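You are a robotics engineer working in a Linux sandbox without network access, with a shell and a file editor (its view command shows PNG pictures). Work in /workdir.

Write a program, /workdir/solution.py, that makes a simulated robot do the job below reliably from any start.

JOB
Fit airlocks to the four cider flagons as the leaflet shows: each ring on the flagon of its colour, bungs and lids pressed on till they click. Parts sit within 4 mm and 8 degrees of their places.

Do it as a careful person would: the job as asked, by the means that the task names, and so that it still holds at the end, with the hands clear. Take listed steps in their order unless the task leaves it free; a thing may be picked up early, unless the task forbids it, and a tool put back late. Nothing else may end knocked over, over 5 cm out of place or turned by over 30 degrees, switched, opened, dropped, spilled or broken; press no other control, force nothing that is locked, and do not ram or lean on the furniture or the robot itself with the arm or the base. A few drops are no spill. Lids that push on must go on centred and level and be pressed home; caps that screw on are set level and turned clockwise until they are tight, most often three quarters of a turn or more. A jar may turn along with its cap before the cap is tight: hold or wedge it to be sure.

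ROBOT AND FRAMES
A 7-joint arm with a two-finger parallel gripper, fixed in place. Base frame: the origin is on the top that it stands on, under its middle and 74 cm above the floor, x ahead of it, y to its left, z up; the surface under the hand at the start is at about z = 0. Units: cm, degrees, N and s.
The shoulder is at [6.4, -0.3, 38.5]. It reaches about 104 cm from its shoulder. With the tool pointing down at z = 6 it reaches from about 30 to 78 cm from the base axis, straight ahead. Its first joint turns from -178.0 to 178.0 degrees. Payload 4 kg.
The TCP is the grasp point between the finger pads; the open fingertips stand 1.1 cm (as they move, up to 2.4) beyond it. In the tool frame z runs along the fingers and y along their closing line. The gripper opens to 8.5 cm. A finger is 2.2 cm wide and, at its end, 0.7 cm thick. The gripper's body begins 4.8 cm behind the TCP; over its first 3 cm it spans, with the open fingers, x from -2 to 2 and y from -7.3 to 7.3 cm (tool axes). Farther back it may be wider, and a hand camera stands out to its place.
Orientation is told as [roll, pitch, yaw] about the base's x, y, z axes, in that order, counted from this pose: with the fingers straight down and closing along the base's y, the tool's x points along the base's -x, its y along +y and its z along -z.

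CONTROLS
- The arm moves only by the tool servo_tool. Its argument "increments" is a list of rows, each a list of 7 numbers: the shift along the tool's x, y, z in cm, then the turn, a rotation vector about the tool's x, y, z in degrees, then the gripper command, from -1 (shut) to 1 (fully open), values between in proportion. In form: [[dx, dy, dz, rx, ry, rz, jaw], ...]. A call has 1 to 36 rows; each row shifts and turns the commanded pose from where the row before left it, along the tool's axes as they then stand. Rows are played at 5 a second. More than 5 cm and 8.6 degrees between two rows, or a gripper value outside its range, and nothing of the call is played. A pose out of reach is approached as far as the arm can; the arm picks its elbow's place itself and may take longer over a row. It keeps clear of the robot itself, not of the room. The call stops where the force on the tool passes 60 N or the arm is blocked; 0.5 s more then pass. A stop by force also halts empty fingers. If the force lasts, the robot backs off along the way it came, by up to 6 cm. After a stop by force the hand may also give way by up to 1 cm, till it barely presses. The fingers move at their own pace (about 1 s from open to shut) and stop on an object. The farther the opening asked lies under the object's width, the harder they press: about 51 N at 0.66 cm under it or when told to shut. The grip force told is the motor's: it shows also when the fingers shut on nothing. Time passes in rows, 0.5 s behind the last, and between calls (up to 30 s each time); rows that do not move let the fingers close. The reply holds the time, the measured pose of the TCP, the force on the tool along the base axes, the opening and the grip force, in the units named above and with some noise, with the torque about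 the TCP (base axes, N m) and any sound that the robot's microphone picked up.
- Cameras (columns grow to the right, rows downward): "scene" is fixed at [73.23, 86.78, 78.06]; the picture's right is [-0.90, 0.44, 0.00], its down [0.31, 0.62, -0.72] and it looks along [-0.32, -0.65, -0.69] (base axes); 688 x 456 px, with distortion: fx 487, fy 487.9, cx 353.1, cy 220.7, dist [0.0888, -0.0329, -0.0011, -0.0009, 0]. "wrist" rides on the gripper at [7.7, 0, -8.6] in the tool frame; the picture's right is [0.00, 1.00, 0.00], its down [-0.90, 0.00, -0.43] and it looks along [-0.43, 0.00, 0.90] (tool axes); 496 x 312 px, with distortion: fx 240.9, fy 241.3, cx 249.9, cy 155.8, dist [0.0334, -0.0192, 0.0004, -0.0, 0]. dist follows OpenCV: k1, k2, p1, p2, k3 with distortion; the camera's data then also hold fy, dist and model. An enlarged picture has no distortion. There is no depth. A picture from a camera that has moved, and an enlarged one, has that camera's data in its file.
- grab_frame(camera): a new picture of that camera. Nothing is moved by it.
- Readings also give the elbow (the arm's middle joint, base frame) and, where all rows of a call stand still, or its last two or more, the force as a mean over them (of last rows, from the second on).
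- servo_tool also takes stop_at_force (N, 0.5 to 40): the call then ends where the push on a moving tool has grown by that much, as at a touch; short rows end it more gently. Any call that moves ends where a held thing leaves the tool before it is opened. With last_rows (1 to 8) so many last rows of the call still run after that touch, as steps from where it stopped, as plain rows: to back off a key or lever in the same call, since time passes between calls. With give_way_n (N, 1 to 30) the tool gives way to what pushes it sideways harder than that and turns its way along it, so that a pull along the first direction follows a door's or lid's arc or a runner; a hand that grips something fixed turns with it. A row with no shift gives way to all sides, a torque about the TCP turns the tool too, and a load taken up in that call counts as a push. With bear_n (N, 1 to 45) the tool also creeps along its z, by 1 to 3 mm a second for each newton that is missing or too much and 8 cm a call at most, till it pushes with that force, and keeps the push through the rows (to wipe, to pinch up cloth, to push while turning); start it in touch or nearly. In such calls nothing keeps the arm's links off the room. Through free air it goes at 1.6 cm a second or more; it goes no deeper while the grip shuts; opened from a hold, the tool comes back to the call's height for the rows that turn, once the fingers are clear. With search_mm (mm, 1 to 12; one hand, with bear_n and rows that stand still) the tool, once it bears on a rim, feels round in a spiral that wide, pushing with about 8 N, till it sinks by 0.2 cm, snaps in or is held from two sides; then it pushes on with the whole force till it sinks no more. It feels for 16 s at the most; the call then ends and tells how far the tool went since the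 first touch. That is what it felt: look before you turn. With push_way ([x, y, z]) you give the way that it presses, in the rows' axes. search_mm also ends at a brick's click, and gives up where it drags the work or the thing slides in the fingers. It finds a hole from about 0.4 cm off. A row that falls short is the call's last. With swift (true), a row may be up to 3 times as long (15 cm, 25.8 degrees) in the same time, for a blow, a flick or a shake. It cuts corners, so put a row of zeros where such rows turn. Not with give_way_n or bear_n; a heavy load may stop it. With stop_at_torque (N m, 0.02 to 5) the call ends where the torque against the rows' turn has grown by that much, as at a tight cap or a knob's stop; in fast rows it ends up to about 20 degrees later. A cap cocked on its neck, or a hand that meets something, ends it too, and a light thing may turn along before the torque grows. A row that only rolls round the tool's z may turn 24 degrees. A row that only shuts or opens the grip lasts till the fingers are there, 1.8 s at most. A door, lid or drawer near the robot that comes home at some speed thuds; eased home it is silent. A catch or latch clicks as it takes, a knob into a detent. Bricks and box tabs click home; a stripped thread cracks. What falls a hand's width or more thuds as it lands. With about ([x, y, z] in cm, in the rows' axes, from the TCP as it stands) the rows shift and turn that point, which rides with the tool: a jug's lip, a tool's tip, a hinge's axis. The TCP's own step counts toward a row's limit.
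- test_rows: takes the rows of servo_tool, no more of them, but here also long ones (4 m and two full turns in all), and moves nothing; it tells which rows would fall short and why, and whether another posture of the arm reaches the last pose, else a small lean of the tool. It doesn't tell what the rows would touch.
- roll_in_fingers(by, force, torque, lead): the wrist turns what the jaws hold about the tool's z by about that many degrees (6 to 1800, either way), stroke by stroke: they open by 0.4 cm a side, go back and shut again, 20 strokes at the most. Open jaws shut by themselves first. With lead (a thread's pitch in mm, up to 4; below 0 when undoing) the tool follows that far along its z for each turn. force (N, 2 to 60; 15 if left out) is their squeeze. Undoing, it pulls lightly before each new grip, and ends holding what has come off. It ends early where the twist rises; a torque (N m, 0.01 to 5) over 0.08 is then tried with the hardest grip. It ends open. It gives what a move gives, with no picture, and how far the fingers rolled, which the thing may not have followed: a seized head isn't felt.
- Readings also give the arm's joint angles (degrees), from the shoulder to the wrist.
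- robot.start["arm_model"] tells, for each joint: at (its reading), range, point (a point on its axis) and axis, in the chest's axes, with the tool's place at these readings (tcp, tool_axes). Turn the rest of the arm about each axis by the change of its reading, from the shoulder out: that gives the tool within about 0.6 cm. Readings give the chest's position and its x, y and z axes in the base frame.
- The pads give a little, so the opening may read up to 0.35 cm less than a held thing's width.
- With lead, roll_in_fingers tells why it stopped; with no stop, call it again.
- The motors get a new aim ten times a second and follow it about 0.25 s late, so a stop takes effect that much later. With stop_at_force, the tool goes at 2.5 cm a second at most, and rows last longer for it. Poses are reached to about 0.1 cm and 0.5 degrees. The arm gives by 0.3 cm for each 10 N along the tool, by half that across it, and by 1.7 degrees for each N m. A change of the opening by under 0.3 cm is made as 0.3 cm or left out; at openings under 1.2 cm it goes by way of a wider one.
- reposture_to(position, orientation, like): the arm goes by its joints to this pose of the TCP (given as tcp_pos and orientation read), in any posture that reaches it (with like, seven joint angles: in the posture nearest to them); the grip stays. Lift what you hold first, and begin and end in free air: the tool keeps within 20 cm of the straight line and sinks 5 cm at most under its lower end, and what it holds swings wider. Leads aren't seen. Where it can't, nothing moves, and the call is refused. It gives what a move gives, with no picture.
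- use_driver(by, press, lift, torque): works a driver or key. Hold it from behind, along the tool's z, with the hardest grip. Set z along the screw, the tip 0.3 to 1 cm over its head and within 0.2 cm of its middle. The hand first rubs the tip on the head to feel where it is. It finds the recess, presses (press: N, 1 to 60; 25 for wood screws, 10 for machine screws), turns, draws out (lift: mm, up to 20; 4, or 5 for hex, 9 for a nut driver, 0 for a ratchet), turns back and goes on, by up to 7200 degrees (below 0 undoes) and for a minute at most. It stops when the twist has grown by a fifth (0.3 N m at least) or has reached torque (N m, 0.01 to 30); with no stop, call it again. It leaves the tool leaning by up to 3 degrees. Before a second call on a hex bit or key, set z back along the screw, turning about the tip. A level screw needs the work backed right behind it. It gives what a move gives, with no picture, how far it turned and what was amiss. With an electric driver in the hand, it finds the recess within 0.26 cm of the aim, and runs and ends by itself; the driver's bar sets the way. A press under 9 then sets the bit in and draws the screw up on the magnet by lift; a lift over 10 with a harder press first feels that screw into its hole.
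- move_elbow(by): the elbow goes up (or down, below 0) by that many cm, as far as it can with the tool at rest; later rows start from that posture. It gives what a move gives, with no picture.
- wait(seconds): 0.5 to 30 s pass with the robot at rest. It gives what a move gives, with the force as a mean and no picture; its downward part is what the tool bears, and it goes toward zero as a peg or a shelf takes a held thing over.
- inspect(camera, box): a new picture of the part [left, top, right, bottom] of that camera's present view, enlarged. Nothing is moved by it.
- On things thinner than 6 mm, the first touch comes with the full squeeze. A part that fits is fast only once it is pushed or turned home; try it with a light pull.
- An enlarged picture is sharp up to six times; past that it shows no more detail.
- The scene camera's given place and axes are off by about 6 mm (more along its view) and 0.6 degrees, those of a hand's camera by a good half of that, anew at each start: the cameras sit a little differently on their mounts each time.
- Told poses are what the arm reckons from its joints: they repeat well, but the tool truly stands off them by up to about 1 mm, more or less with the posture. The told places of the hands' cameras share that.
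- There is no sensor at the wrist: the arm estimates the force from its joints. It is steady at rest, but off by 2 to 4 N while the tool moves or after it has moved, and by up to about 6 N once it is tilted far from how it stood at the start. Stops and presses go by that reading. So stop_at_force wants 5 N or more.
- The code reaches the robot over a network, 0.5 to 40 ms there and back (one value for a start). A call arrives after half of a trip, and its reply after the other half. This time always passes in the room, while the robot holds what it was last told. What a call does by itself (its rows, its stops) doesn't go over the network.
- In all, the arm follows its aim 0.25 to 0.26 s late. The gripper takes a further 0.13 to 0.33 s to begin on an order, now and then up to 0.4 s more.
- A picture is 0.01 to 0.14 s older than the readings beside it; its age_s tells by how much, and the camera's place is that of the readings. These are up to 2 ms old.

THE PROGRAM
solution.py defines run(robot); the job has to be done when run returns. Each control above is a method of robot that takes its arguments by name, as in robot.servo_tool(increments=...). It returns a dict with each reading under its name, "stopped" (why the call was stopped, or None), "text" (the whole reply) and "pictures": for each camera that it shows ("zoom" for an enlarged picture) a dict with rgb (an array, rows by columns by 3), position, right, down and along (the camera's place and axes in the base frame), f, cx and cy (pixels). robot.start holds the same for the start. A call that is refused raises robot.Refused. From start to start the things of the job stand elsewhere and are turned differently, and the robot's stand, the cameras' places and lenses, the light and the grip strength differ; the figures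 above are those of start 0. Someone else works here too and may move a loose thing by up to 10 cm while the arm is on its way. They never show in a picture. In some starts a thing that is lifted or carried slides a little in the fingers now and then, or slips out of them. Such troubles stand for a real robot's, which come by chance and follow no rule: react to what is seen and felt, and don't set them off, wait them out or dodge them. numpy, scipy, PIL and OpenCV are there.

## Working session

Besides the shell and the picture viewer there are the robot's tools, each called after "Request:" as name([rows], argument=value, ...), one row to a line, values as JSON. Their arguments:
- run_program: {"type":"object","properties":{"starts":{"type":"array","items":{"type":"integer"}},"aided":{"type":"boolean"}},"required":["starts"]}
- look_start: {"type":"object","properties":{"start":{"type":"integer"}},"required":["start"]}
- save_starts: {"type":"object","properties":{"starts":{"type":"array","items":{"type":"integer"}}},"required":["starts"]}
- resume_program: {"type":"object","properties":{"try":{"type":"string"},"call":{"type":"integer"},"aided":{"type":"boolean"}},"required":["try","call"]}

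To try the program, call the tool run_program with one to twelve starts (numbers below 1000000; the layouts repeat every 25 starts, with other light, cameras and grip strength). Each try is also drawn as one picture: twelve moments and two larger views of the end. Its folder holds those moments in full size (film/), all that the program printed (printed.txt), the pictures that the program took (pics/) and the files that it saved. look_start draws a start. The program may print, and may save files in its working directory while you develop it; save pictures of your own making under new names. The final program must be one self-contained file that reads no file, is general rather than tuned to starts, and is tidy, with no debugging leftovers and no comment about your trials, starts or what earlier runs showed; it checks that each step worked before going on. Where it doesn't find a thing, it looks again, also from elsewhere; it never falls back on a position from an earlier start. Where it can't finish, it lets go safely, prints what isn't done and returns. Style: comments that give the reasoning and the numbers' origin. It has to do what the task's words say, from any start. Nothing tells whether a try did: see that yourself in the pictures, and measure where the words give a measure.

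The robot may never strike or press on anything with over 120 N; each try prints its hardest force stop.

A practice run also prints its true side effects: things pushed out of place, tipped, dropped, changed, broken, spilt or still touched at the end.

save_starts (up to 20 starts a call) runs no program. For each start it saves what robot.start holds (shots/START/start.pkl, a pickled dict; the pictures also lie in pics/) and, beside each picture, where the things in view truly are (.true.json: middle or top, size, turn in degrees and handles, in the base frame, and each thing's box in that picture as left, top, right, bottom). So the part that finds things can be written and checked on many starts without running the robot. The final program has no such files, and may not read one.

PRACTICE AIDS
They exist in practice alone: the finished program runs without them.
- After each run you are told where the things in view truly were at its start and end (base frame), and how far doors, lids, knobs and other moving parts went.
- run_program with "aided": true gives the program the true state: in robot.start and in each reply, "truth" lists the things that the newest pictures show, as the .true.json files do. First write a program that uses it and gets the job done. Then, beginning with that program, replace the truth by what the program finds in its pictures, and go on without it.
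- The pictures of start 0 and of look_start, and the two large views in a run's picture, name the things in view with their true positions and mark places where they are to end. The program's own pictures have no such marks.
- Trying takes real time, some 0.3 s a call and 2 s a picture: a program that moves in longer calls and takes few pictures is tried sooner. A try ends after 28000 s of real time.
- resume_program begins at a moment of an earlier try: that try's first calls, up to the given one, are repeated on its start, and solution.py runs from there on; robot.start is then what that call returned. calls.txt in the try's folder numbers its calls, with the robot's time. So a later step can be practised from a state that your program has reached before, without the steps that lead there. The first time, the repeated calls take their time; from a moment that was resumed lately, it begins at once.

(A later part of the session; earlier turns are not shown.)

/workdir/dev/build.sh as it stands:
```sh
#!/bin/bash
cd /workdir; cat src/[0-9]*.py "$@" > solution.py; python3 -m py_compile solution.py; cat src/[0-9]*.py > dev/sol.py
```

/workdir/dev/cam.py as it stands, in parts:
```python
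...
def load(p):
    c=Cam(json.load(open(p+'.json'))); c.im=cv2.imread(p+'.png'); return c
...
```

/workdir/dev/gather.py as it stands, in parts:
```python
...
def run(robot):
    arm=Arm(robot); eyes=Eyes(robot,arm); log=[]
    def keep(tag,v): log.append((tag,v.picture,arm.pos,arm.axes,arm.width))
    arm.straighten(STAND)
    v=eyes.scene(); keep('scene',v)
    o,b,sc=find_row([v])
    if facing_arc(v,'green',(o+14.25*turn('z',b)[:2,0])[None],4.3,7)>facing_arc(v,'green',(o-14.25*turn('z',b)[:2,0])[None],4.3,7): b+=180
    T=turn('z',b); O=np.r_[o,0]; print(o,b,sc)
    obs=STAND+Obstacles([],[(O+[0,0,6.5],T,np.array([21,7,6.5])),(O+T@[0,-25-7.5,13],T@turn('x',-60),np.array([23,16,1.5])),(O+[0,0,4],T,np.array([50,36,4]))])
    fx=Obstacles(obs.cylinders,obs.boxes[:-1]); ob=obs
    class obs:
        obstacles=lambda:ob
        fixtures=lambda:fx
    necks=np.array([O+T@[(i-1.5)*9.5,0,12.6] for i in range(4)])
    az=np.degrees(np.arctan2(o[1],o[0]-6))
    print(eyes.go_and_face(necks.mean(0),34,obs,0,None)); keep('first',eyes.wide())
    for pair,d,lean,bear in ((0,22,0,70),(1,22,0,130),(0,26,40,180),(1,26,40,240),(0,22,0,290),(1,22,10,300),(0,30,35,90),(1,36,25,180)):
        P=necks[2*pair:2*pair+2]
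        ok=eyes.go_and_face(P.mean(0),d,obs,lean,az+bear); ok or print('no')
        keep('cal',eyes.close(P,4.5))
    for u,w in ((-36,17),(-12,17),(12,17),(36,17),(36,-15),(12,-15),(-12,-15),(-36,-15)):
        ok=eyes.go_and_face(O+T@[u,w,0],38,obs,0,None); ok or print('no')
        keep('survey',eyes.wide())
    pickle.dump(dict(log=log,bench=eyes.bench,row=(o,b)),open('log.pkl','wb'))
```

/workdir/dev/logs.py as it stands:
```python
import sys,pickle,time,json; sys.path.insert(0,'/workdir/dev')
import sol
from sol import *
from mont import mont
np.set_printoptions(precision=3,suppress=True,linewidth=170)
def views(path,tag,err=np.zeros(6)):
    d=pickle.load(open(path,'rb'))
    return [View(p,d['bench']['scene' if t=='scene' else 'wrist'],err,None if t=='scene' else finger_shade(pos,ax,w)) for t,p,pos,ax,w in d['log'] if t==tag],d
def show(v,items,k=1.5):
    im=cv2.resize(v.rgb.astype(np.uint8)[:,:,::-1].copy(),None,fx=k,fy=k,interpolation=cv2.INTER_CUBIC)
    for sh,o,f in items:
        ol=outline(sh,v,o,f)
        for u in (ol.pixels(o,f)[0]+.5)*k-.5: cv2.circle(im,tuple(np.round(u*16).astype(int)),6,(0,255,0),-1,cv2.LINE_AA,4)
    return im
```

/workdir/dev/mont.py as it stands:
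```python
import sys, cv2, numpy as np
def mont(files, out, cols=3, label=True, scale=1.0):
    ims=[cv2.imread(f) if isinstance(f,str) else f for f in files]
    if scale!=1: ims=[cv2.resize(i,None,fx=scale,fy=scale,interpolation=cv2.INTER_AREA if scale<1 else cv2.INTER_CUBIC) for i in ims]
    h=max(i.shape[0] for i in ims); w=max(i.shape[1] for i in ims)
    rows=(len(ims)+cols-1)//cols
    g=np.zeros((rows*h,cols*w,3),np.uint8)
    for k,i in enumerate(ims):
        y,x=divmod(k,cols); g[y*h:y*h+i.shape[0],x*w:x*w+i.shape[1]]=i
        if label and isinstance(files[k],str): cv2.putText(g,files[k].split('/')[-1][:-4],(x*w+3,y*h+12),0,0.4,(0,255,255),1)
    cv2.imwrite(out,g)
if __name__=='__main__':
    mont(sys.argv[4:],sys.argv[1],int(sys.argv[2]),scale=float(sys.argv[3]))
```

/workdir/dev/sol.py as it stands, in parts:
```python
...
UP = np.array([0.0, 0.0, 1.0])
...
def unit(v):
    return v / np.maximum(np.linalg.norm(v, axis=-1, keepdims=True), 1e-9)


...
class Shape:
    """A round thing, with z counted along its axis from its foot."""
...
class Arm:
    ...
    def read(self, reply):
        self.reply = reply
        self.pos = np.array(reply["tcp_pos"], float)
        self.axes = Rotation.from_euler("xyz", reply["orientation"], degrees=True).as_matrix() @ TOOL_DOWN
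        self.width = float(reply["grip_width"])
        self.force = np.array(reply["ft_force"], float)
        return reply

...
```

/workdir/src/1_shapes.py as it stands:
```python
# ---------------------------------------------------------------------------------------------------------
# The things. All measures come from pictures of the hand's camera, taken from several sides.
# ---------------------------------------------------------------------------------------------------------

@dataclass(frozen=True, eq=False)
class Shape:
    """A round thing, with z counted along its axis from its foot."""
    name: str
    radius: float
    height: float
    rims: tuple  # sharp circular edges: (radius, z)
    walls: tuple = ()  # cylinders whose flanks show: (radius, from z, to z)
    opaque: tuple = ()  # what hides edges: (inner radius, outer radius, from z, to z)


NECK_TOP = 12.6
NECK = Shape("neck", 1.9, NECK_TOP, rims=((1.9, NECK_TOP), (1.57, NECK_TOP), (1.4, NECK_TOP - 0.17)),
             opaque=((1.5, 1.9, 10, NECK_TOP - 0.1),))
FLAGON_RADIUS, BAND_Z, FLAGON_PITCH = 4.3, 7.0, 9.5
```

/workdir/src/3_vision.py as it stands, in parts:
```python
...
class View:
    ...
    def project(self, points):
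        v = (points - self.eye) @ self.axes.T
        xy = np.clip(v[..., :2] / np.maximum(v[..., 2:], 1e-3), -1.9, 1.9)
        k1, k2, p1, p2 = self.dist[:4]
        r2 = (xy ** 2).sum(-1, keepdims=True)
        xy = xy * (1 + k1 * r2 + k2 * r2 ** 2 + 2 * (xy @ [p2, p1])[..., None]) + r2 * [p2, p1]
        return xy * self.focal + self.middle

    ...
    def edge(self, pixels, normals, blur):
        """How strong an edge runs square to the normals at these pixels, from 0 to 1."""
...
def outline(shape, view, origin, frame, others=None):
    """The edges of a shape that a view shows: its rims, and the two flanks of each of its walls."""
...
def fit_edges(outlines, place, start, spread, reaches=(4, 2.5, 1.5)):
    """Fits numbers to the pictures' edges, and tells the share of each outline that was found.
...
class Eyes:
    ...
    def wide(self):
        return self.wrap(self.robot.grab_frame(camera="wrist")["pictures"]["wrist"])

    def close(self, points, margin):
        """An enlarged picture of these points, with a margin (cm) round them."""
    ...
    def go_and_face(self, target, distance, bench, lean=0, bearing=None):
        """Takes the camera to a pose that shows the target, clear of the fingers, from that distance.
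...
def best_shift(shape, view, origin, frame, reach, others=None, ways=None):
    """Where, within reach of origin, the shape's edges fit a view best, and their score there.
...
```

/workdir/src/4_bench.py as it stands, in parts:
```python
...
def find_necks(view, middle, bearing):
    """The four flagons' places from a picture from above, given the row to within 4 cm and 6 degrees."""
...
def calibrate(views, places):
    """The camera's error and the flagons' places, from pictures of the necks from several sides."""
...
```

View /tmp/a.png

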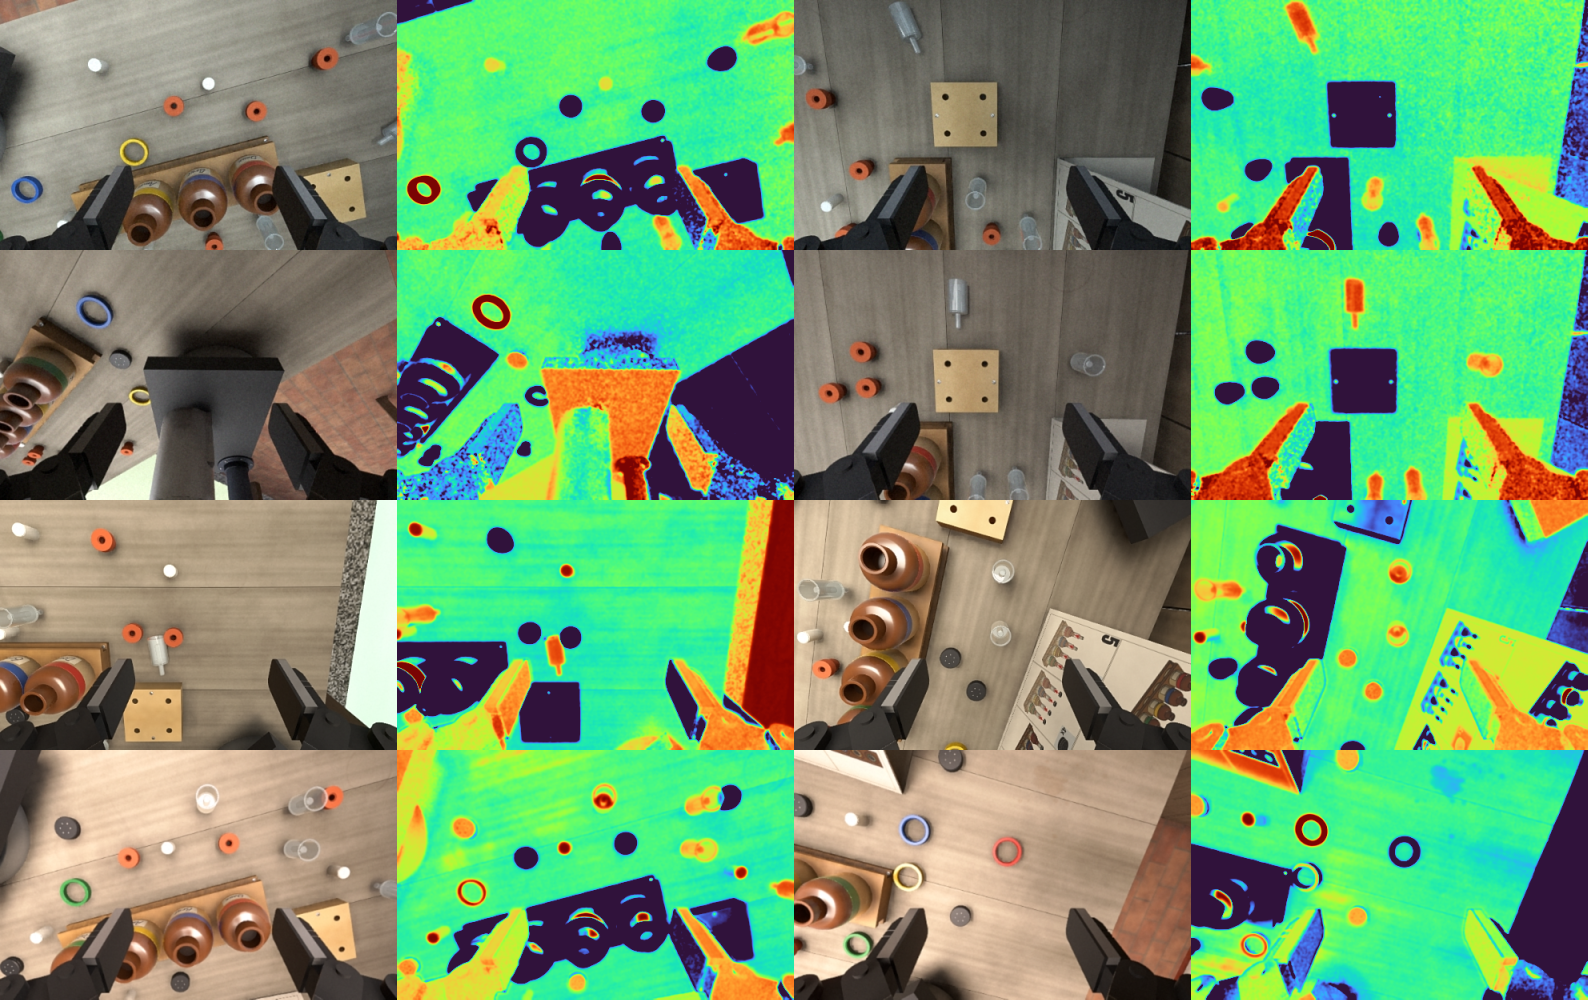

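```bash
cd /workdir; python3 - <<'EOF'
s=open('src/1_shapes.py').read().replace("NECK_TOP = 12.6","NECK_TOP = 12.7"); open('src/1_shapes.py','w').write(s)
s=open('dev/gather.py').read()
s=s[:s.index("    for pair")]+"""    P,sc=find_necks(eyes.wide(),o,b); necks=P+NECK_TOP*UP; vs=[]
    for pair,d,lean,bear in ((0,22,0,70),(1,22,0,130),(0,26,40,180),(1,26,40,240),(0,22,0,290),(1,22,10,300),(0,30,35,90),(1,36,25,180)):
        Q=necks[2*pair:2*pair+2]
        eyes.go_and_face(Q.mean(0),d,obs,lean,az+bear); vs.append(eyes.close(Q,3)); keep('cal',vs[-1])
    eyes.error,P,sh,z=calibrate(vs,P); print(eyes.error,z)
    for name,X,m in (('ring',(37.1,-16.7,.6),3.2),('lid',(45.8,-14.4,.7),2.6),('bung',(49.2,32.7,1.5),2.6),('bell',(39.2,32.6,1.7),2.4),('cup',(57.1,52.1,3.9),4.6),('lying',(74.7,42.6,1.7),4.6),('neck',P[3]+10.5*UP,4)):
        X=np.array(X); az=np.degrees(np.arctan2(X[1],X[0]-6))
        for lean,bear in ((5,180),(30,90),(45,200),(55,20),(55,280)):
            if eyes.go_and_face(X,28 if lean>20 else 22,obs,lean,az+bear): keep(name,eyes.close(X,m))
    pickle.dump(dict(log=log,bench=eyes.bench,row=(o,b),error=eyes.error,necks=P),open('log.pkl','wb'))
"""
open('dev/gather2.py','w').write(s)
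EOF
dev/build.sh dev/gather2.py
```

```text
(no output)
```

Request:
run_program(starts=[0])

```text
start 0: the program ran to its end; ended at 322 s after 98 calls; force stops 0; side effects: none; picture: runs/007_start0/film.png
truly, at the start (base frame, cm): neck ring middle [37.1, -16.7, 0.6], turned 121.0 degrees; airlock cup middle [62.8, 14.6, 3.9], turned 31.0 degrees; float bell middle [20.9, 25.5, 1.7], turned 18.0 degrees; neck ring middle [18.0, -3.9, 0.6], turned 55.0 degrees; airlock cup middle [74.7, 42.6, 1.7], turned -24.0 degrees; float bell middle [45.4, -3.1, 1.7], turned 49.0 degrees; neck ring middle [33.3, 14.0, 0.6], turned 152.0 degrees; airlock cup middle [63.9, 1.8, 3.9], turned -55.0 degrees; float bell middle [39.2, 32.6, 1.7], turned -23.0 degrees; neck ring middle [14.7, -18.7, 0.6], turned -36.0 degrees; airlock cup middle [57.1, 52.1, 3.9], turned -142.0 degrees; float bell middle [28.2, -5.2, 1.7], turned 77.0 degrees; rubber bung middle [56.8, 4.9, 1.5], turned 83.0 degrees; airlock lid middle [45.8, -14.4, 0.7], turned 150.0 degrees; rubber bung middle [54.7, 46.3, 1.5], turned 125.0 degrees; airlock lid middle [29.1, -22.4, 0.7], turned -140.0 degrees
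truly, at the end (base frame, cm): neck ring middle [37.1, -16.7, 0.6], turned 121.0 degrees; airlock cup middle [62.8, 14.6, 3.9], turned 31.0 degrees; neck ring middle [18.0, -3.9, 0.6], turned 55.0 degrees; airlock cup middle [74.7, 42.6, 1.7], turned -24.0 degrees; float bell middle [45.4, -3.1, 1.7], turned 49.0 degrees; neck ring middle [33.3, 14.0, 0.6], turned 152.0 degrees; airlock cup middle [63.9, 1.8, 3.9], turned -55.0 degrees; neck ring middle [14.7, -18.7, 0.6], turned -36.0 degrees; airlock cup middle [57.1, 52.1, 3.9], turned -142.0 degrees; rubber bung middle [56.8, 4.9, 1.5], turned 83.0 degrees; airlock lid middle [45.8, -14.4, 0.7], turned 150.0 degrees; rubber bung middle [54.7, 46.3, 1.5], turned 125.0 degrees; airlock lid middle [29.1, -22.4, 0.7], turned -140.0 degrees; airlock lid middle [53.9, -3.3, 0.7], turned -72.0 degrees
[42.1 10.3] 45.0 0.783530056476593
True
[-0.26878073 -0.33408862 -0.0090302  -0.04580129 -0.18289754  0.16672957] 0.02624346406318031
```

```bash
cd /workdir; cat > /tmp/t.py <<'EOF'
import sys; sys.path.insert(0,'dev')
from logs import *
f='runs/007_start0/log.pkl'; d=pickle.load(open(f,'rb')); ims=[]
for n in ('ring','lid','bung','bell','cup','lying','neck'):
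    vs,_=views(f,n,d['error']); print(n,len(vs))
    for v in vs[:5]: ims.append(v.rgb.astype(np.uint8)[:,92:404,::-1])
    ims+= [np.zeros((312,312,3),np.uint8)]*(5-len(vs))
mont(ims,'/tmp/a.png',5,scale=.8)
EOF
python3 /tmp/t.py
```

```text
ring 5
lid 5
bung 5
bell 5
cup 5
lying 5
neck 0
```

View /tmp/a.png

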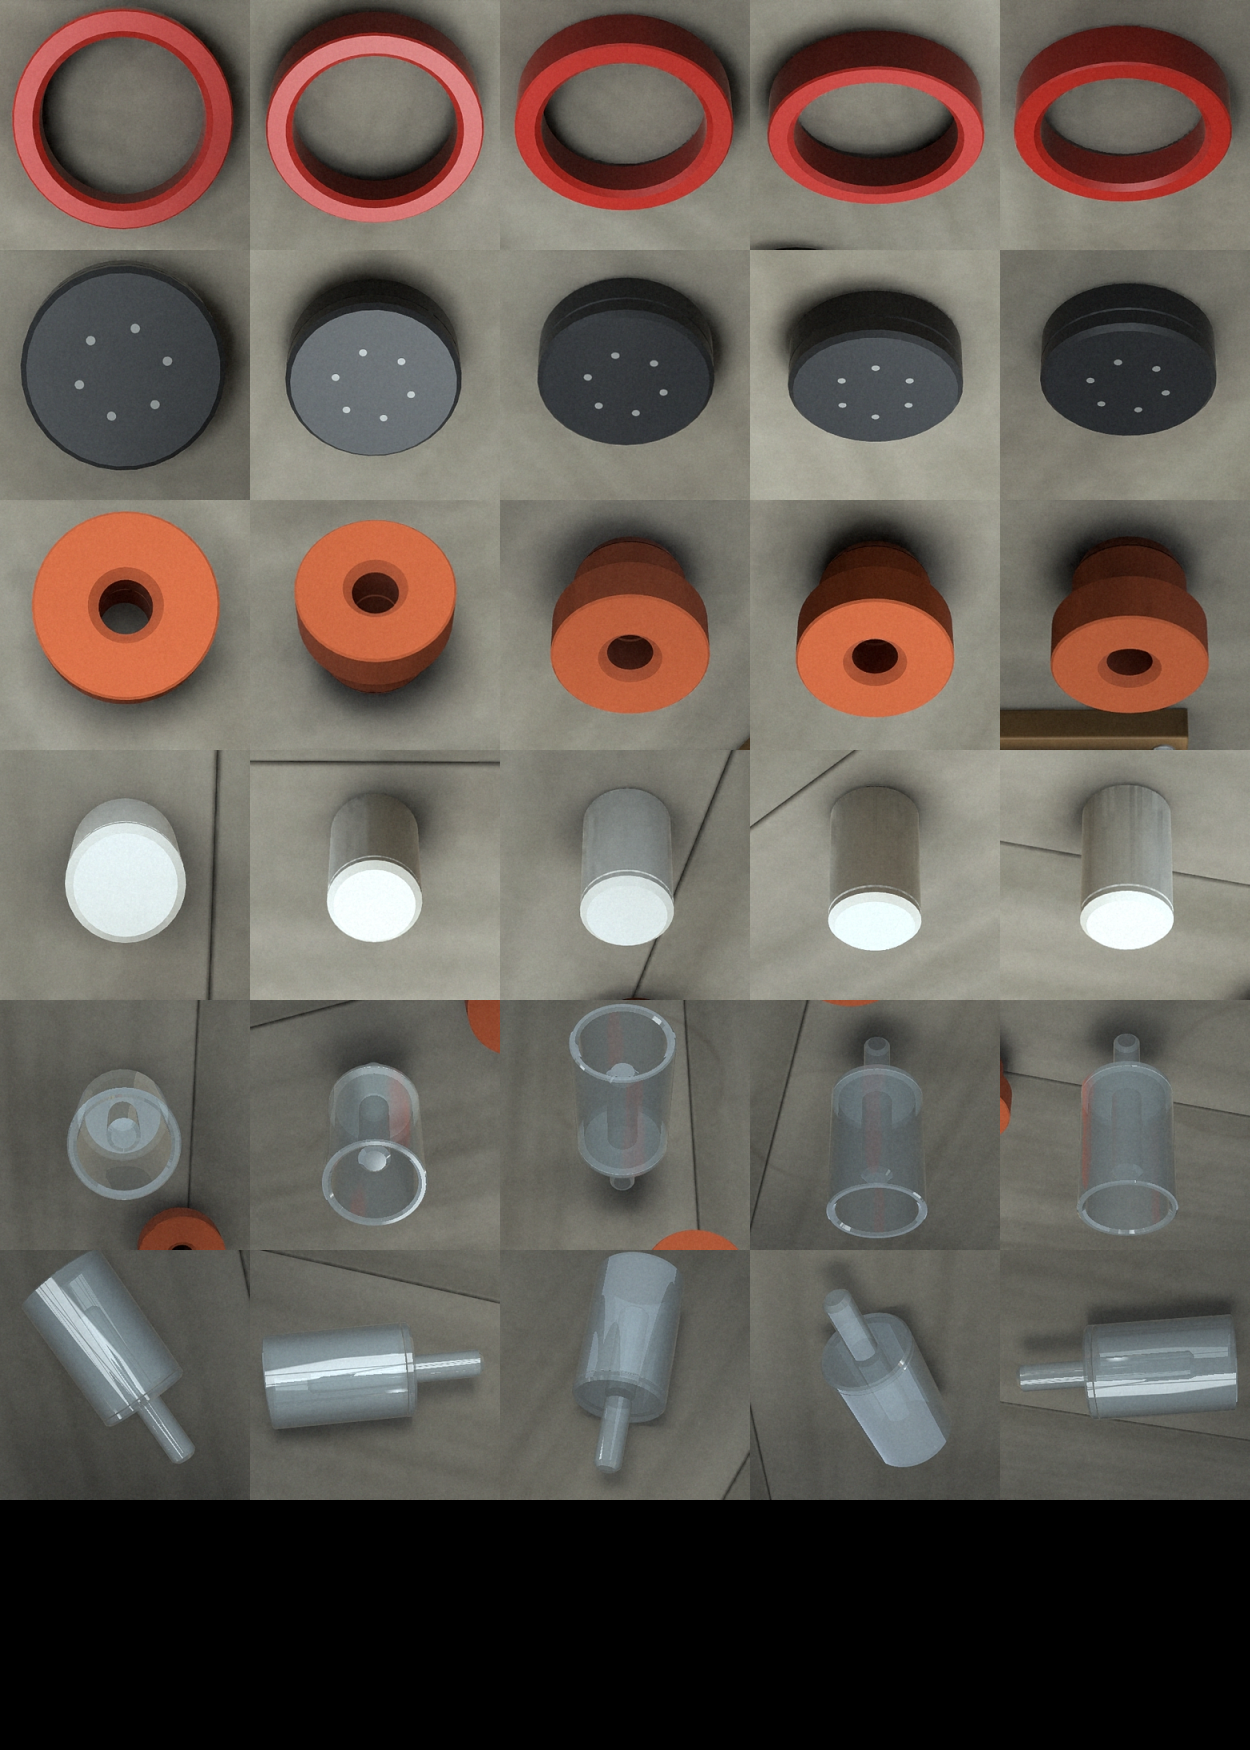

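```bash
cd /workdir; cat > /tmp/t.py <<'EOF'
import sys; sys.path.insert(0,'dev')
from logs import *
f='runs/007_start0/log.pkl'; d=pickle.load(open(f,'rb')); ims=[]; I=np.eye(3)
for n,X,rims,R,H in (('ring',(37.1,-16.7,0),((2.7,1.2),(2.2,1.2)),3,1.6),('lid',(45.8,-14.4,0),((1.95,1.35),),2.4,1.8),('bung',(49.2,32.7,0),((1.72,2.95),(.72,2.95)),2.1,3.4),('bell',(39.2,32.6,0),((.94,3.3),(1.1,3.1)),1.5,3.7),('cup',(57.1,52.1,0),((1.72,7.8),(1.5,7.8)),2.1,8.2)):
    vs,_=views(f,n,d['error']); sh=Shape(n,1,1,rims); X=np.array(X,float)
    O=np.array([best_shift(sh,v,X,I,.6)[0] for v in vs]); print(n,O[:,:2].ravel())
    ols=[outline(sh,v,o,I) for v,o in zip(vs,O)]
    x,s=fit_edges(ols,lambda x:[(x,I)]*5,O.mean(0),[1,1,1],reaches=(8,4,2)); print('  joint',x,np.round(s,2))
    rs=np.arange(.2,R,.01); zs=np.arange(-.3,H,.02); a=np.linspace(0,2*np.pi,48,endpoint=False); acc=0
    for v in vs:
        o=np.r_[fit_edges([outline(sh,v,x,I)],lambda y:[(np.r_[y,x[2]],I)],x[:2],[1,1],reaches=(6,3,2))[0],0]
        P=o+np.stack(np.broadcast_arrays(rs[None,:,None]*np.cos(a),rs[None,:,None]*np.sin(a),zs[:,None,None]),-1)
        uv=v.project(P); t=unit(np.roll(uv,-1,2)-np.roll(uv,1,2)); acc=acc+v.edge(uv,t[...,::-1]*[1,-1],.8).mean(-1)/5
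    pk=(acc==ndimage.maximum_filter(acc,(7,9)))&(acc>.13); 
    print('  ',[(round(float(rs[j]),2),round(float(zs[i]),2),round(float(acc[i,j]),2)) for i,j in sorted(zip(*np.where(pk)),key=lambda p:-acc[p])[:11]])
    ims.append(cv2.applyColorMap(np.clip(acc[::-1]*500,0,255).astype(np.uint8),cv2.COLORMAP_TURBO))
EOF
python3 /tmp/t.py
```

```text
ring [ 36.948 -16.62   37.044 -16.536  36.881 -16.612  37.112 -16.569  36.87  -16.732]
  joint [ 36.982 -16.619   0.117] [0.43 0.6  0.6  0.57 0.5 ]
   [(2.73, 1.26, 0.77), (2.08, 1.16, 0.72), (2.24, 1.32, 0.63), (1.83, 0.42, 0.43), (2.06, 0.28, 0.42), (2.74, 0.14, 0.4), (2.87, 0.32, 0.36), (2.28, 0.98, 0.35), (2.98, 0.44, 0.34), (2.78, 0.92, 0.33), (2.46, -0.26, 0.32)]
lid [ 45.688 -14.372  45.699 -14.342  45.61  -14.387  45.799 -14.345  45.693 -14.479]
  joint [ 45.699 -14.378   0.08 ] [0.97 0.93 0.42 0.68 0.63]
   [(2.07, 1.3, 0.76), (1.95, 1.42, 0.69), (2.09, 0.18, 0.42), (2.09, 0.96, 0.36), (2.09, 0.88, 0.36), (2.21, 0.32, 0.33), (2.31, 0.42, 0.31), (2.24, 1.08, 0.29), (1.92, -0.22, 0.25), (2.09, 0.62, 0.23), (2.36, 0.78, 0.21)]
bung [49.231 32.636 49.112 32.612 49.114 32.585 49.201 32.758 49.128 32.666]
  joint [49.106 32.712  0.097] [0.21 0.15 0.26 0.27 0.31]
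   [(0.52, 2.82, 0.78), (1.83, 2.98, 0.72), (0.74, 3.02, 0.59), (1.83, 1.86, 0.38), (0.52, 3.24, 0.28), (1.4, 0.58, 0.28), (1.34, 0.46, 0.26), (0.21, 2.38, 0.26), (1.27, 0.18, 0.24), (1.33, 0.28, 0.23), (0.44, 1.22, 0.22)]
bell [39.046 32.604 38.974 32.707 39.012 32.469 39.084 32.814 39.28  32.464]
  joint [39.078 32.619  0.141] [0.38 0.43 0.56 0.48 0.39]
   [(1.08, 3.28, 0.82), (0.93, 3.44, 0.56), (1.08, 0.12, 0.35), (1.07, 0.0, 0.31), (1.03, 3.54, 0.23), (0.96, -0.12, 0.21), (1.1, 0.36, 0.21), (1.1, 0.54, 0.2), (1.28, 0.32, 0.19), (1.08, 1.6, 0.18), (1.1, 0.8, 0.17)]
cup [56.961 52.159 56.906 52.218 57.042 52.201 57.107 52.38  57.015 52.136]
  joint [56.959 52.172  0.113] [0.48 0.55 0.5  0.61 0.5 ]
   [(1.72, 7.9, 0.72), (1.44, 7.84, 0.62), (1.54, 7.96, 0.52), (1.74, 2.96, 0.45), (0.55, 6.36, 0.44), (0.51, 0.18, 0.43), (0.37, 0.0, 0.43), (1.44, 2.98, 0.4), (1.72, 2.78, 0.39), (0.56, 3.0, 0.36), (0.41, 6.54, 0.36)]
```

```bash
cd /workdir && ls && cat src/0_head.py src/1_shapes.py src/2_arm.py
```

```text
__pycache__
dev
pics
runs
shots
solution.py
src
start0
"""Fit airlocks to four cider flagons: rings, bungs, cups, bells and lids, in the leaflet's order.

Lengths are in cm, angles in degrees and forces in N; places are in the base frame unless named otherwise.
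"""
from dataclasses import dataclass, field
from itertools import permutations, product

import cv2
import numpy as np
from scipy import ndimage
from scipy.optimize import least_squares
from scipy.spatial.transform import Rotation

UP = np.array([0.0, 0.0, 1.0])
TOOL_DOWN = np.diag([-1.0, 1.0, -1.0])  # the tool's axes at orientation [0, 0, 0]


class Trouble(Exception):
    """A step didn't work; its text says what was seen or felt."""


def unit(v):
    return v / np.maximum(np.linalg.norm(v, axis=-1, keepdims=True), 1e-9)


def turn(axis, degrees):
    """Rotation matrices about 'x', 'y' or 'z'; degrees may be an array."""
    a = np.radians(np.asarray(degrees, float))
    i, j = {"x": (1, 2), "y": (2, 0), "z": (0, 1)}[axis]
    m = np.zeros(a.shape + (3, 3)) + np.eye(3)
    m[..., i, i] = m[..., j, j] = np.cos(a)
    m[..., j, i], m[..., i, j] = np.sin(a), -np.sin(a)
    return m


def tool_axes(yaw, tilt):
    """The tool with a level closing line; a tilt above 0 points the fingers away from the camera's side."""
    return turn("z", yaw) @ turn("y", -np.asarray(tilt, float)) @ TOOL_DOWN


def swing(a, b):
    """The smallest rotation that takes direction a to direction b."""
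    return Rotation.align_vectors([b], [a])[0].as_matrix()


def angle_between(a, b):
    return float(np.degrees(np.arccos(np.clip(unit(a) @ unit(b), -1, 1))))


def across(axis):
    """Two unit vectors square to the axis and to each other."""
    first = unit(np.cross(UP if abs(axis[2]) < 0.9 else [0.0, 1.0, 0.0], axis))
    return first, np.cross(axis, first)


def grid(*values):
    """All combinations of the values, as one flat array for each."""
    return [g.ravel() for g in np.meshgrid(*values, indexing="ij")]


# ---------------------------------------------------------------------------------------------------------
# The things. All measures come from pictures of the hand's camera, taken from several sides.
# ---------------------------------------------------------------------------------------------------------

@dataclass(frozen=True, eq=False)
class Shape:
    """A round thing, with z counted along its axis from its foot."""
    name: str
    radius: float
    height: float
    rims: tuple  # sharp circular edges: (radius, z)
    walls: tuple = ()  # cylinders whose flanks show: (radius, from z, to z)
    opaque: tuple = ()  # what hides edges: (inner radius, outer radius, from z, to z)


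NECK_TOP = 12.7
NECK = Shape("neck", 1.9, NECK_TOP, rims=((1.9, NECK_TOP), (1.57, NECK_TOP), (1.4, NECK_TOP - 0.17)),
             opaque=((1.5, 1.9, 10, NECK_TOP - 0.1),))
FLAGON_RADIUS, BAND_Z, FLAGON_PITCH = 4.3, 7.0, 9.5


# ---------------------------------------------------------------------------------------------------------
# The arm: reach, bulk and motion
# ---------------------------------------------------------------------------------------------------------

# From the robot's arm_model with all joints at zero; the links' 1 cm side steps are left out.
SHOULDER = np.array([6.0, 0.0, 38.5])
UPPER_ARM, FOREARM, WRIST_TO_TCP = 42.08, 31.43, 30.95
# The joints' ranges less a reserve, which covers those side steps and the last corrections.
JOINT_LOW = np.array([-165, -120, -1, 14, -91, -110, -163])
JOINT_HIGH = np.array([165, 120, 1, 140, 91, 110, 163])
FULL_OPENING = 8.5


def posture(pos, axes):
    """Joint angles, with the elbow up and the wrist not flipped, for one or many poses of the tool."""
    wrist = pos - WRIST_TO_TCP * axes[..., 2] - SHOULDER
    reach = np.linalg.norm(wrist, axis=-1)
    bend = np.arccos(np.clip((reach ** 2 - UPPER_ARM ** 2 - FOREARM ** 2) / (2 * UPPER_ARM * FOREARM), -1, 1))
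    lean = np.arccos(wrist[..., 2] / reach) - np.arctan2(FOREARM * np.sin(bend), UPPER_ARM + FOREARM * np.cos(bend))
    q1, q2, q4 = np.degrees([np.arctan2(wrist[..., 1], wrist[..., 0]), lean, bend])
    m = np.swapaxes(turn("z", q1) @ turn("y", q2 + q4), -1, -2) @ axes @ turn("z", 180)
    side = np.where(m[..., 0, 2] < 0, -1, 1)
    q5 = -np.degrees(np.arctan2(side * m[..., 1, 2], side * m[..., 0, 2]))
    q6 = side * np.degrees(np.arccos(np.clip(m[..., 2, 2], -1, 1)))
    q7 = -np.degrees(np.arctan2(side * m[..., 2, 1], -side * m[..., 2, 0]))
    return np.stack([q1, q2, 0 * q1, q4, q5, q6, q7], -1)


def reachable(q):
    return ((q > JOINT_LOW) & (q < JOINT_HIGH)).all(-1)


def tool_pose(q):
    """The inverse of posture()."""
    upper = turn("z", q[..., 0]) @ turn("y", q[..., 1])
    fore = upper @ turn("y", q[..., 3])
    axes = fore @ turn("z", -q[..., 4]) @ turn("y", q[..., 5]) @ turn("z", 180 - q[..., 6])
    return SHOULDER + UPPER_ARM * upper[..., 2] + FOREARM * fore[..., 2] + WRIST_TO_TCP * axes[..., 2], axes


def fingertip(opening):
    """How far the tips stand beyond the TCP: the fingers swing on 5.75 cm links, from 1.1 (open) to 2.4."""
    return 1.1 + np.sqrt(5.75 ** 2 - (opening / 2 - 0.55) ** 2) - 4.4


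def finger_balls(opening):
    """Balls (x, y, z, radius) that fill both fingers with their links, in the tool frame."""
    tip, y = fingertip(opening), opening / 2
    balls = [(x, y + r, tip - back, r) for x in (-0.8, 0, 0.8)
             for back, r in ((0.3, 0.36), (0.9, 0.4), (1.6, 0.5), (2.4, 0.6), (3.2, 0.65))]
    knuckle = np.array([y + 2.6, tip - 5.1])
    crank = np.array([5.5 + opening / 12, -6.4 - opening / 3.7])
    joint, hub = np.array([y + 0.9, tip - 4.3]), np.array([1.3, -7.7])
    for a, b in ((knuckle, crank), (joint, hub), (joint, knuckle)):
        balls += [(x, *(a + (b - a) * t), 0.9) for x in (-1.2, 1.2) for t in (0, 0.33, 0.67, 1)]
    balls = np.array(balls)
    return np.vstack([balls, balls * [1, -1, 1, 1]])


# The rest of the hand as measured in the scene camera, with 0.5 cm to spare: the palm and the wrist, the camera
# on its bracket, the wide module behind it, and the box on the other side.
HAND_BALLS = np.array(
    [(0, y, -8.3, 2.7) for y in (-2, 0, 2)] + [(0, 0, z, 4.7) for z in (-12, -15, -18, -21, -24)]
    + [(0, 0, -30, 7.0), (8.2, 0, -9.7, 2.7), (5.3, 0, -11, 1.6)]
    + [(5.6, y, -15.7, 2.9) for y in (-2.7, 0, 2.7)] + [(-4.9, 0, z, 2.5) for z in (-9.1, -10.8)])


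class Obstacles:
    """Upright cylinders (x, y, radius, bottom, top) and boxes (middle, axes, half sizes)."""

    def __init__(self, cylinders=(), boxes=()):
        self.cylinders, self.boxes = list(cylinders), list(boxes)

    def __add__(self, other):
        return Obstacles(self.cylinders + other.cylinders, self.boxes + other.boxes)

    def distance(self, points):
        """From each point to the nearest obstacle; below 0 inside one."""
        nearest = np.full(points.shape[:-1], 99.0)
        for x, y, radius, bottom, top in self.cylinders:
            side = np.hypot(points[..., 0] - x, points[..., 1] - y) - radius
            end = np.abs(points[..., 2] - (top + bottom) / 2) - (top - bottom) / 2
            nearest = np.minimum(nearest, np.where((side > 0) & (end > 0), np.hypot(side, end), np.maximum(side, end)))
        for middle, axes, half in self.boxes:
            over = np.abs((points - middle) @ axes) - half
            nearest = np.minimum(nearest, np.linalg.norm(np.maximum(over, 0), axis=-1) + np.minimum(over.max(-1), 0))
        return nearest

    def hide(self, eye, points):
        """Which of the points are hidden from the eye."""
        rays = unit(eye - points)[..., None, :] * np.arange(0.6, 36, 1.2)[:, None]
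        near = np.linalg.norm(rays, axis=-1) < np.linalg.norm(eye - points, axis=-1)[..., None]
        return ((self.distance(points[..., None, :] + rays) < 0) & near).any(-1)

    def clearance(self, pos, axes, opening, load=None):
        """The gap round the hand, its load (balls in the tool frame) and the forearm, for one or many poses.

        The bench counts for the hand's body only: how low the fingers go is the business of the grasp.
        """
        fingers = finger_balls(opening)
        balls = np.vstack([HAND_BALLS, fingers] if load is None else [HAND_BALLS, fingers, load])
        middles = pos[..., None, :] + balls[:, :3] @ np.swapaxes(axes, -1, -2)
        gap = (self.distance(middles) - balls[:, 3]).min(-1)
        gap = np.minimum(gap, (middles[..., 2] - balls[:, 3])[..., :len(HAND_BALLS)].min(-1))
        q = posture(pos, axes)
        back = -(turn("z", q[..., 0]) @ turn("y", q[..., 1] + q[..., 3]))[..., None, :, 2]
        forearm = (pos - WRIST_TO_TCP * axes[..., 2])[..., None, :] + back * np.arange(6.0, 32, 6)[:, None]
        return np.minimum(gap, (self.distance(forearm) - 6.0).min(-1))


# The robot's own stand, measured in the scene camera: the pedestal, the arm's column, the mast and the plate.
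STAND = Obstacles([(0, 0, 9.8, 0, 6), (6, 0, 5.0, 9, 44), (-5.4, 17, 3.5, 9, 150), (-5.4, 17, 5.5, 9, 11.5)],
                  [(np.array([0.5, 3.2, 7.8]), np.eye(3), np.array([10.7, 18.0, 2.0]))])


class Arm:
    """Moves the robot, and keeps its last readings."""

    def __init__(self, robot):
        self.robot = robot
        self.opening = FULL_OPENING  # as last asked for
        self.load = None  # balls round what is held, in the tool frame
        self.read(robot.start)

    def read(self, reply):
        self.reply = reply
        self.pos = np.array(reply["tcp_pos"], float)
        self.axes = Rotation.from_euler("xyz", reply["orientation"], degrees=True).as_matrix() @ TOOL_DOWN
        self.width = float(reply["grip_width"])
        self.force = np.array(reply["ft_force"], float)
        return reply

    def rows(self, poses, step=4.0, turn_step=7.0):
        """Rows that lead from here through the poses in straight lines."""
        rows, pos, axes = [], self.pos, self.axes
        for goal, goal_axes in poses:
            rotation = Rotation.from_matrix(axes.T @ goal_axes).as_rotvec(degrees=True)
            count = int(np.ceil(max(np.linalg.norm(goal - pos) / step, np.linalg.norm(rotation) / turn_step, 0.1)))
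            for _ in range(count):
                rows.append([*(axes.T @ (goal - pos) / count), *(rotation / count)])
                axes = axes @ Rotation.from_rotvec(rotation / count, degrees=True).as_matrix()
            pos = goal
        return rows

    def with_jaw(self, rows):
        return [[*map(float, row), float(2 * self.opening / FULL_OPENING - 1)] for row in rows]

    def play(self, rows, rest=0, **options):
        """Plays the rows and then some that stand still; returns why the robot stopped, if it did."""
        rows = self.with_jaw(rows + [[0] * 6] * rest)
        for first in range(0, len(rows), 36):
            if self.read(self.robot.servo_tool(increments=rows[first:first + 36], **options))["stopped"]:
                break
        return self.reply["stopped"]

    def line(self, pos, axes=None, step=3.0, rest=2, **options):
        return self.play(self.rows([(pos, self.axes if axes is None else axes)], step), rest, **options)

    def grip(self, opening):
        self.opening = float(np.clip(opening, 0, FULL_OPENING))
        self.play([], rest=4)

    def falls_short(self, poses):
        """Whether the robot itself says that it can't follow these poses."""
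        rows = self.rows(poses, step=60, turn_step=60)
        return "would fall short: row" in self.robot.test_rows(increments=self.with_jaw(rows[:36]))["text"]

    def reposture(self, pos, axes):
        angles = Rotation.from_matrix(axes @ TOOL_DOWN).as_euler("xyz", degrees=True)
        try:
            self.read(self.robot.reposture_to(position=pos.tolist(), orientation=angles.tolist(),
                                              like=posture(pos, axes).tolist()))
        except self.robot.Refused as refusal:
            raise Trouble(f"the arm can't change its posture: {refusal}") from refusal

    @staticmethod
    def raised(pos, axes, height):
        """The posture for this pose lifted to a height, and drawn in or out as far as the reach asks."""
        out = unit((pos - SHOULDER) * [1, 1, 0])
        shifts = np.array(sorted(np.arange(-24.0, 25, 2), key=abs))
        q = posture(pos + UP * max(height - pos[2], 0) + shifts[:, None] * out, axes + np.zeros((len(shifts), 3, 3)))
        return q[np.argmax(reachable(q))]

    def route(self, pos, axes, obstacles):
        """Poses from here to there that keep clear, or None.

        The way is straight in the joints' angles, which keeps every joint off its ends; if something is in the
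        way, it is led over it, higher and higher.
        """
        opening = max(self.width, self.opening)
        ends = obstacles.clearance(np.array([self.pos, pos]), np.array([self.axes, axes]), opening, self.load)
        for height in (None, 16, 22, 28, 34, 40, 46):
            stations = [posture(self.pos, self.axes), posture(pos, axes)]
            if height:
                stations[1:1] = [self.raised(self.pos, self.axes, height), self.raised(pos, axes, height)]
            way = [stations[0]]
            for a, b in zip(stations, stations[1:]):
                count = int(np.ceil(np.abs((b - a) * [1, 1, 1, 1, 0.4, 0.5, 0.35]).max() / 2.2 - 1e-3))
                way += [a + (b - a) * (i + 1) / count for i in range(count)]
            places, turns = tool_pose(np.array(way))
            # 3 cm to spare, as the arm cuts corners; near the ends only as much as the ends themselves have.
            need = np.minimum.reduce([np.full(len(way), 3.0),
                                      ends[0] - 0.15 + 0.15 * np.linalg.norm(places - self.pos, axis=1),
                                      ends[1] - 0.15 + 0.15 * np.linalg.norm(places - pos, axis=1)])
            over_bench = places[:, 2].min() > min(self.pos[2], pos[2], 12) - 0.5
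            if over_bench and (obstacles.clearance(places, turns, opening, self.load) >= need).all():
                return list(zip(places[1:], turns[1:])) + [(pos, axes)]
        return None

    def travel(self, pos, axes, obstacles):
        """Goes to a pose in free air and comes to rest there."""
        for _ in range(3):
            poses = self.route(pos, axes, obstacles)
            if poses is None:
                raise Trouble("no clear way for the hand")
            stopped = self.play(self.rows(poses, step=4.5, turn_step=8), rest=3, **{})
            if np.linalg.norm(self.pos - pos) < 0.5 and np.trace(self.axes.T @ axes) > 2.999:
                return
            print("DEBUG short", stopped, self.reply["text"], posture(pos, axes).round())
            self.straighten(obstacles)
        raise Trouble("the arm doesn't reach its pose")

    def straighten(self, obstacles):
        """Rises over everything and takes the posture that the planning counts on."""
        pos, axes = tool_pose(self.raised(self.pos, self.axes, 42))
        if np.linalg.norm(pos - self.pos) > 0.5:
            self.play(self.rows(self.route(pos, axes, obstacles) or [(pos, axes)]))
        bearing = np.degrees(np.arctan2(self.pos[1], self.pos[0] - SHOULDER[0]))
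        self.reposture(turn("z", bearing) @ [42.0, 0, 0] + [SHOULDER[0], 0, 42], tool_axes(bearing + 180, 0))
```

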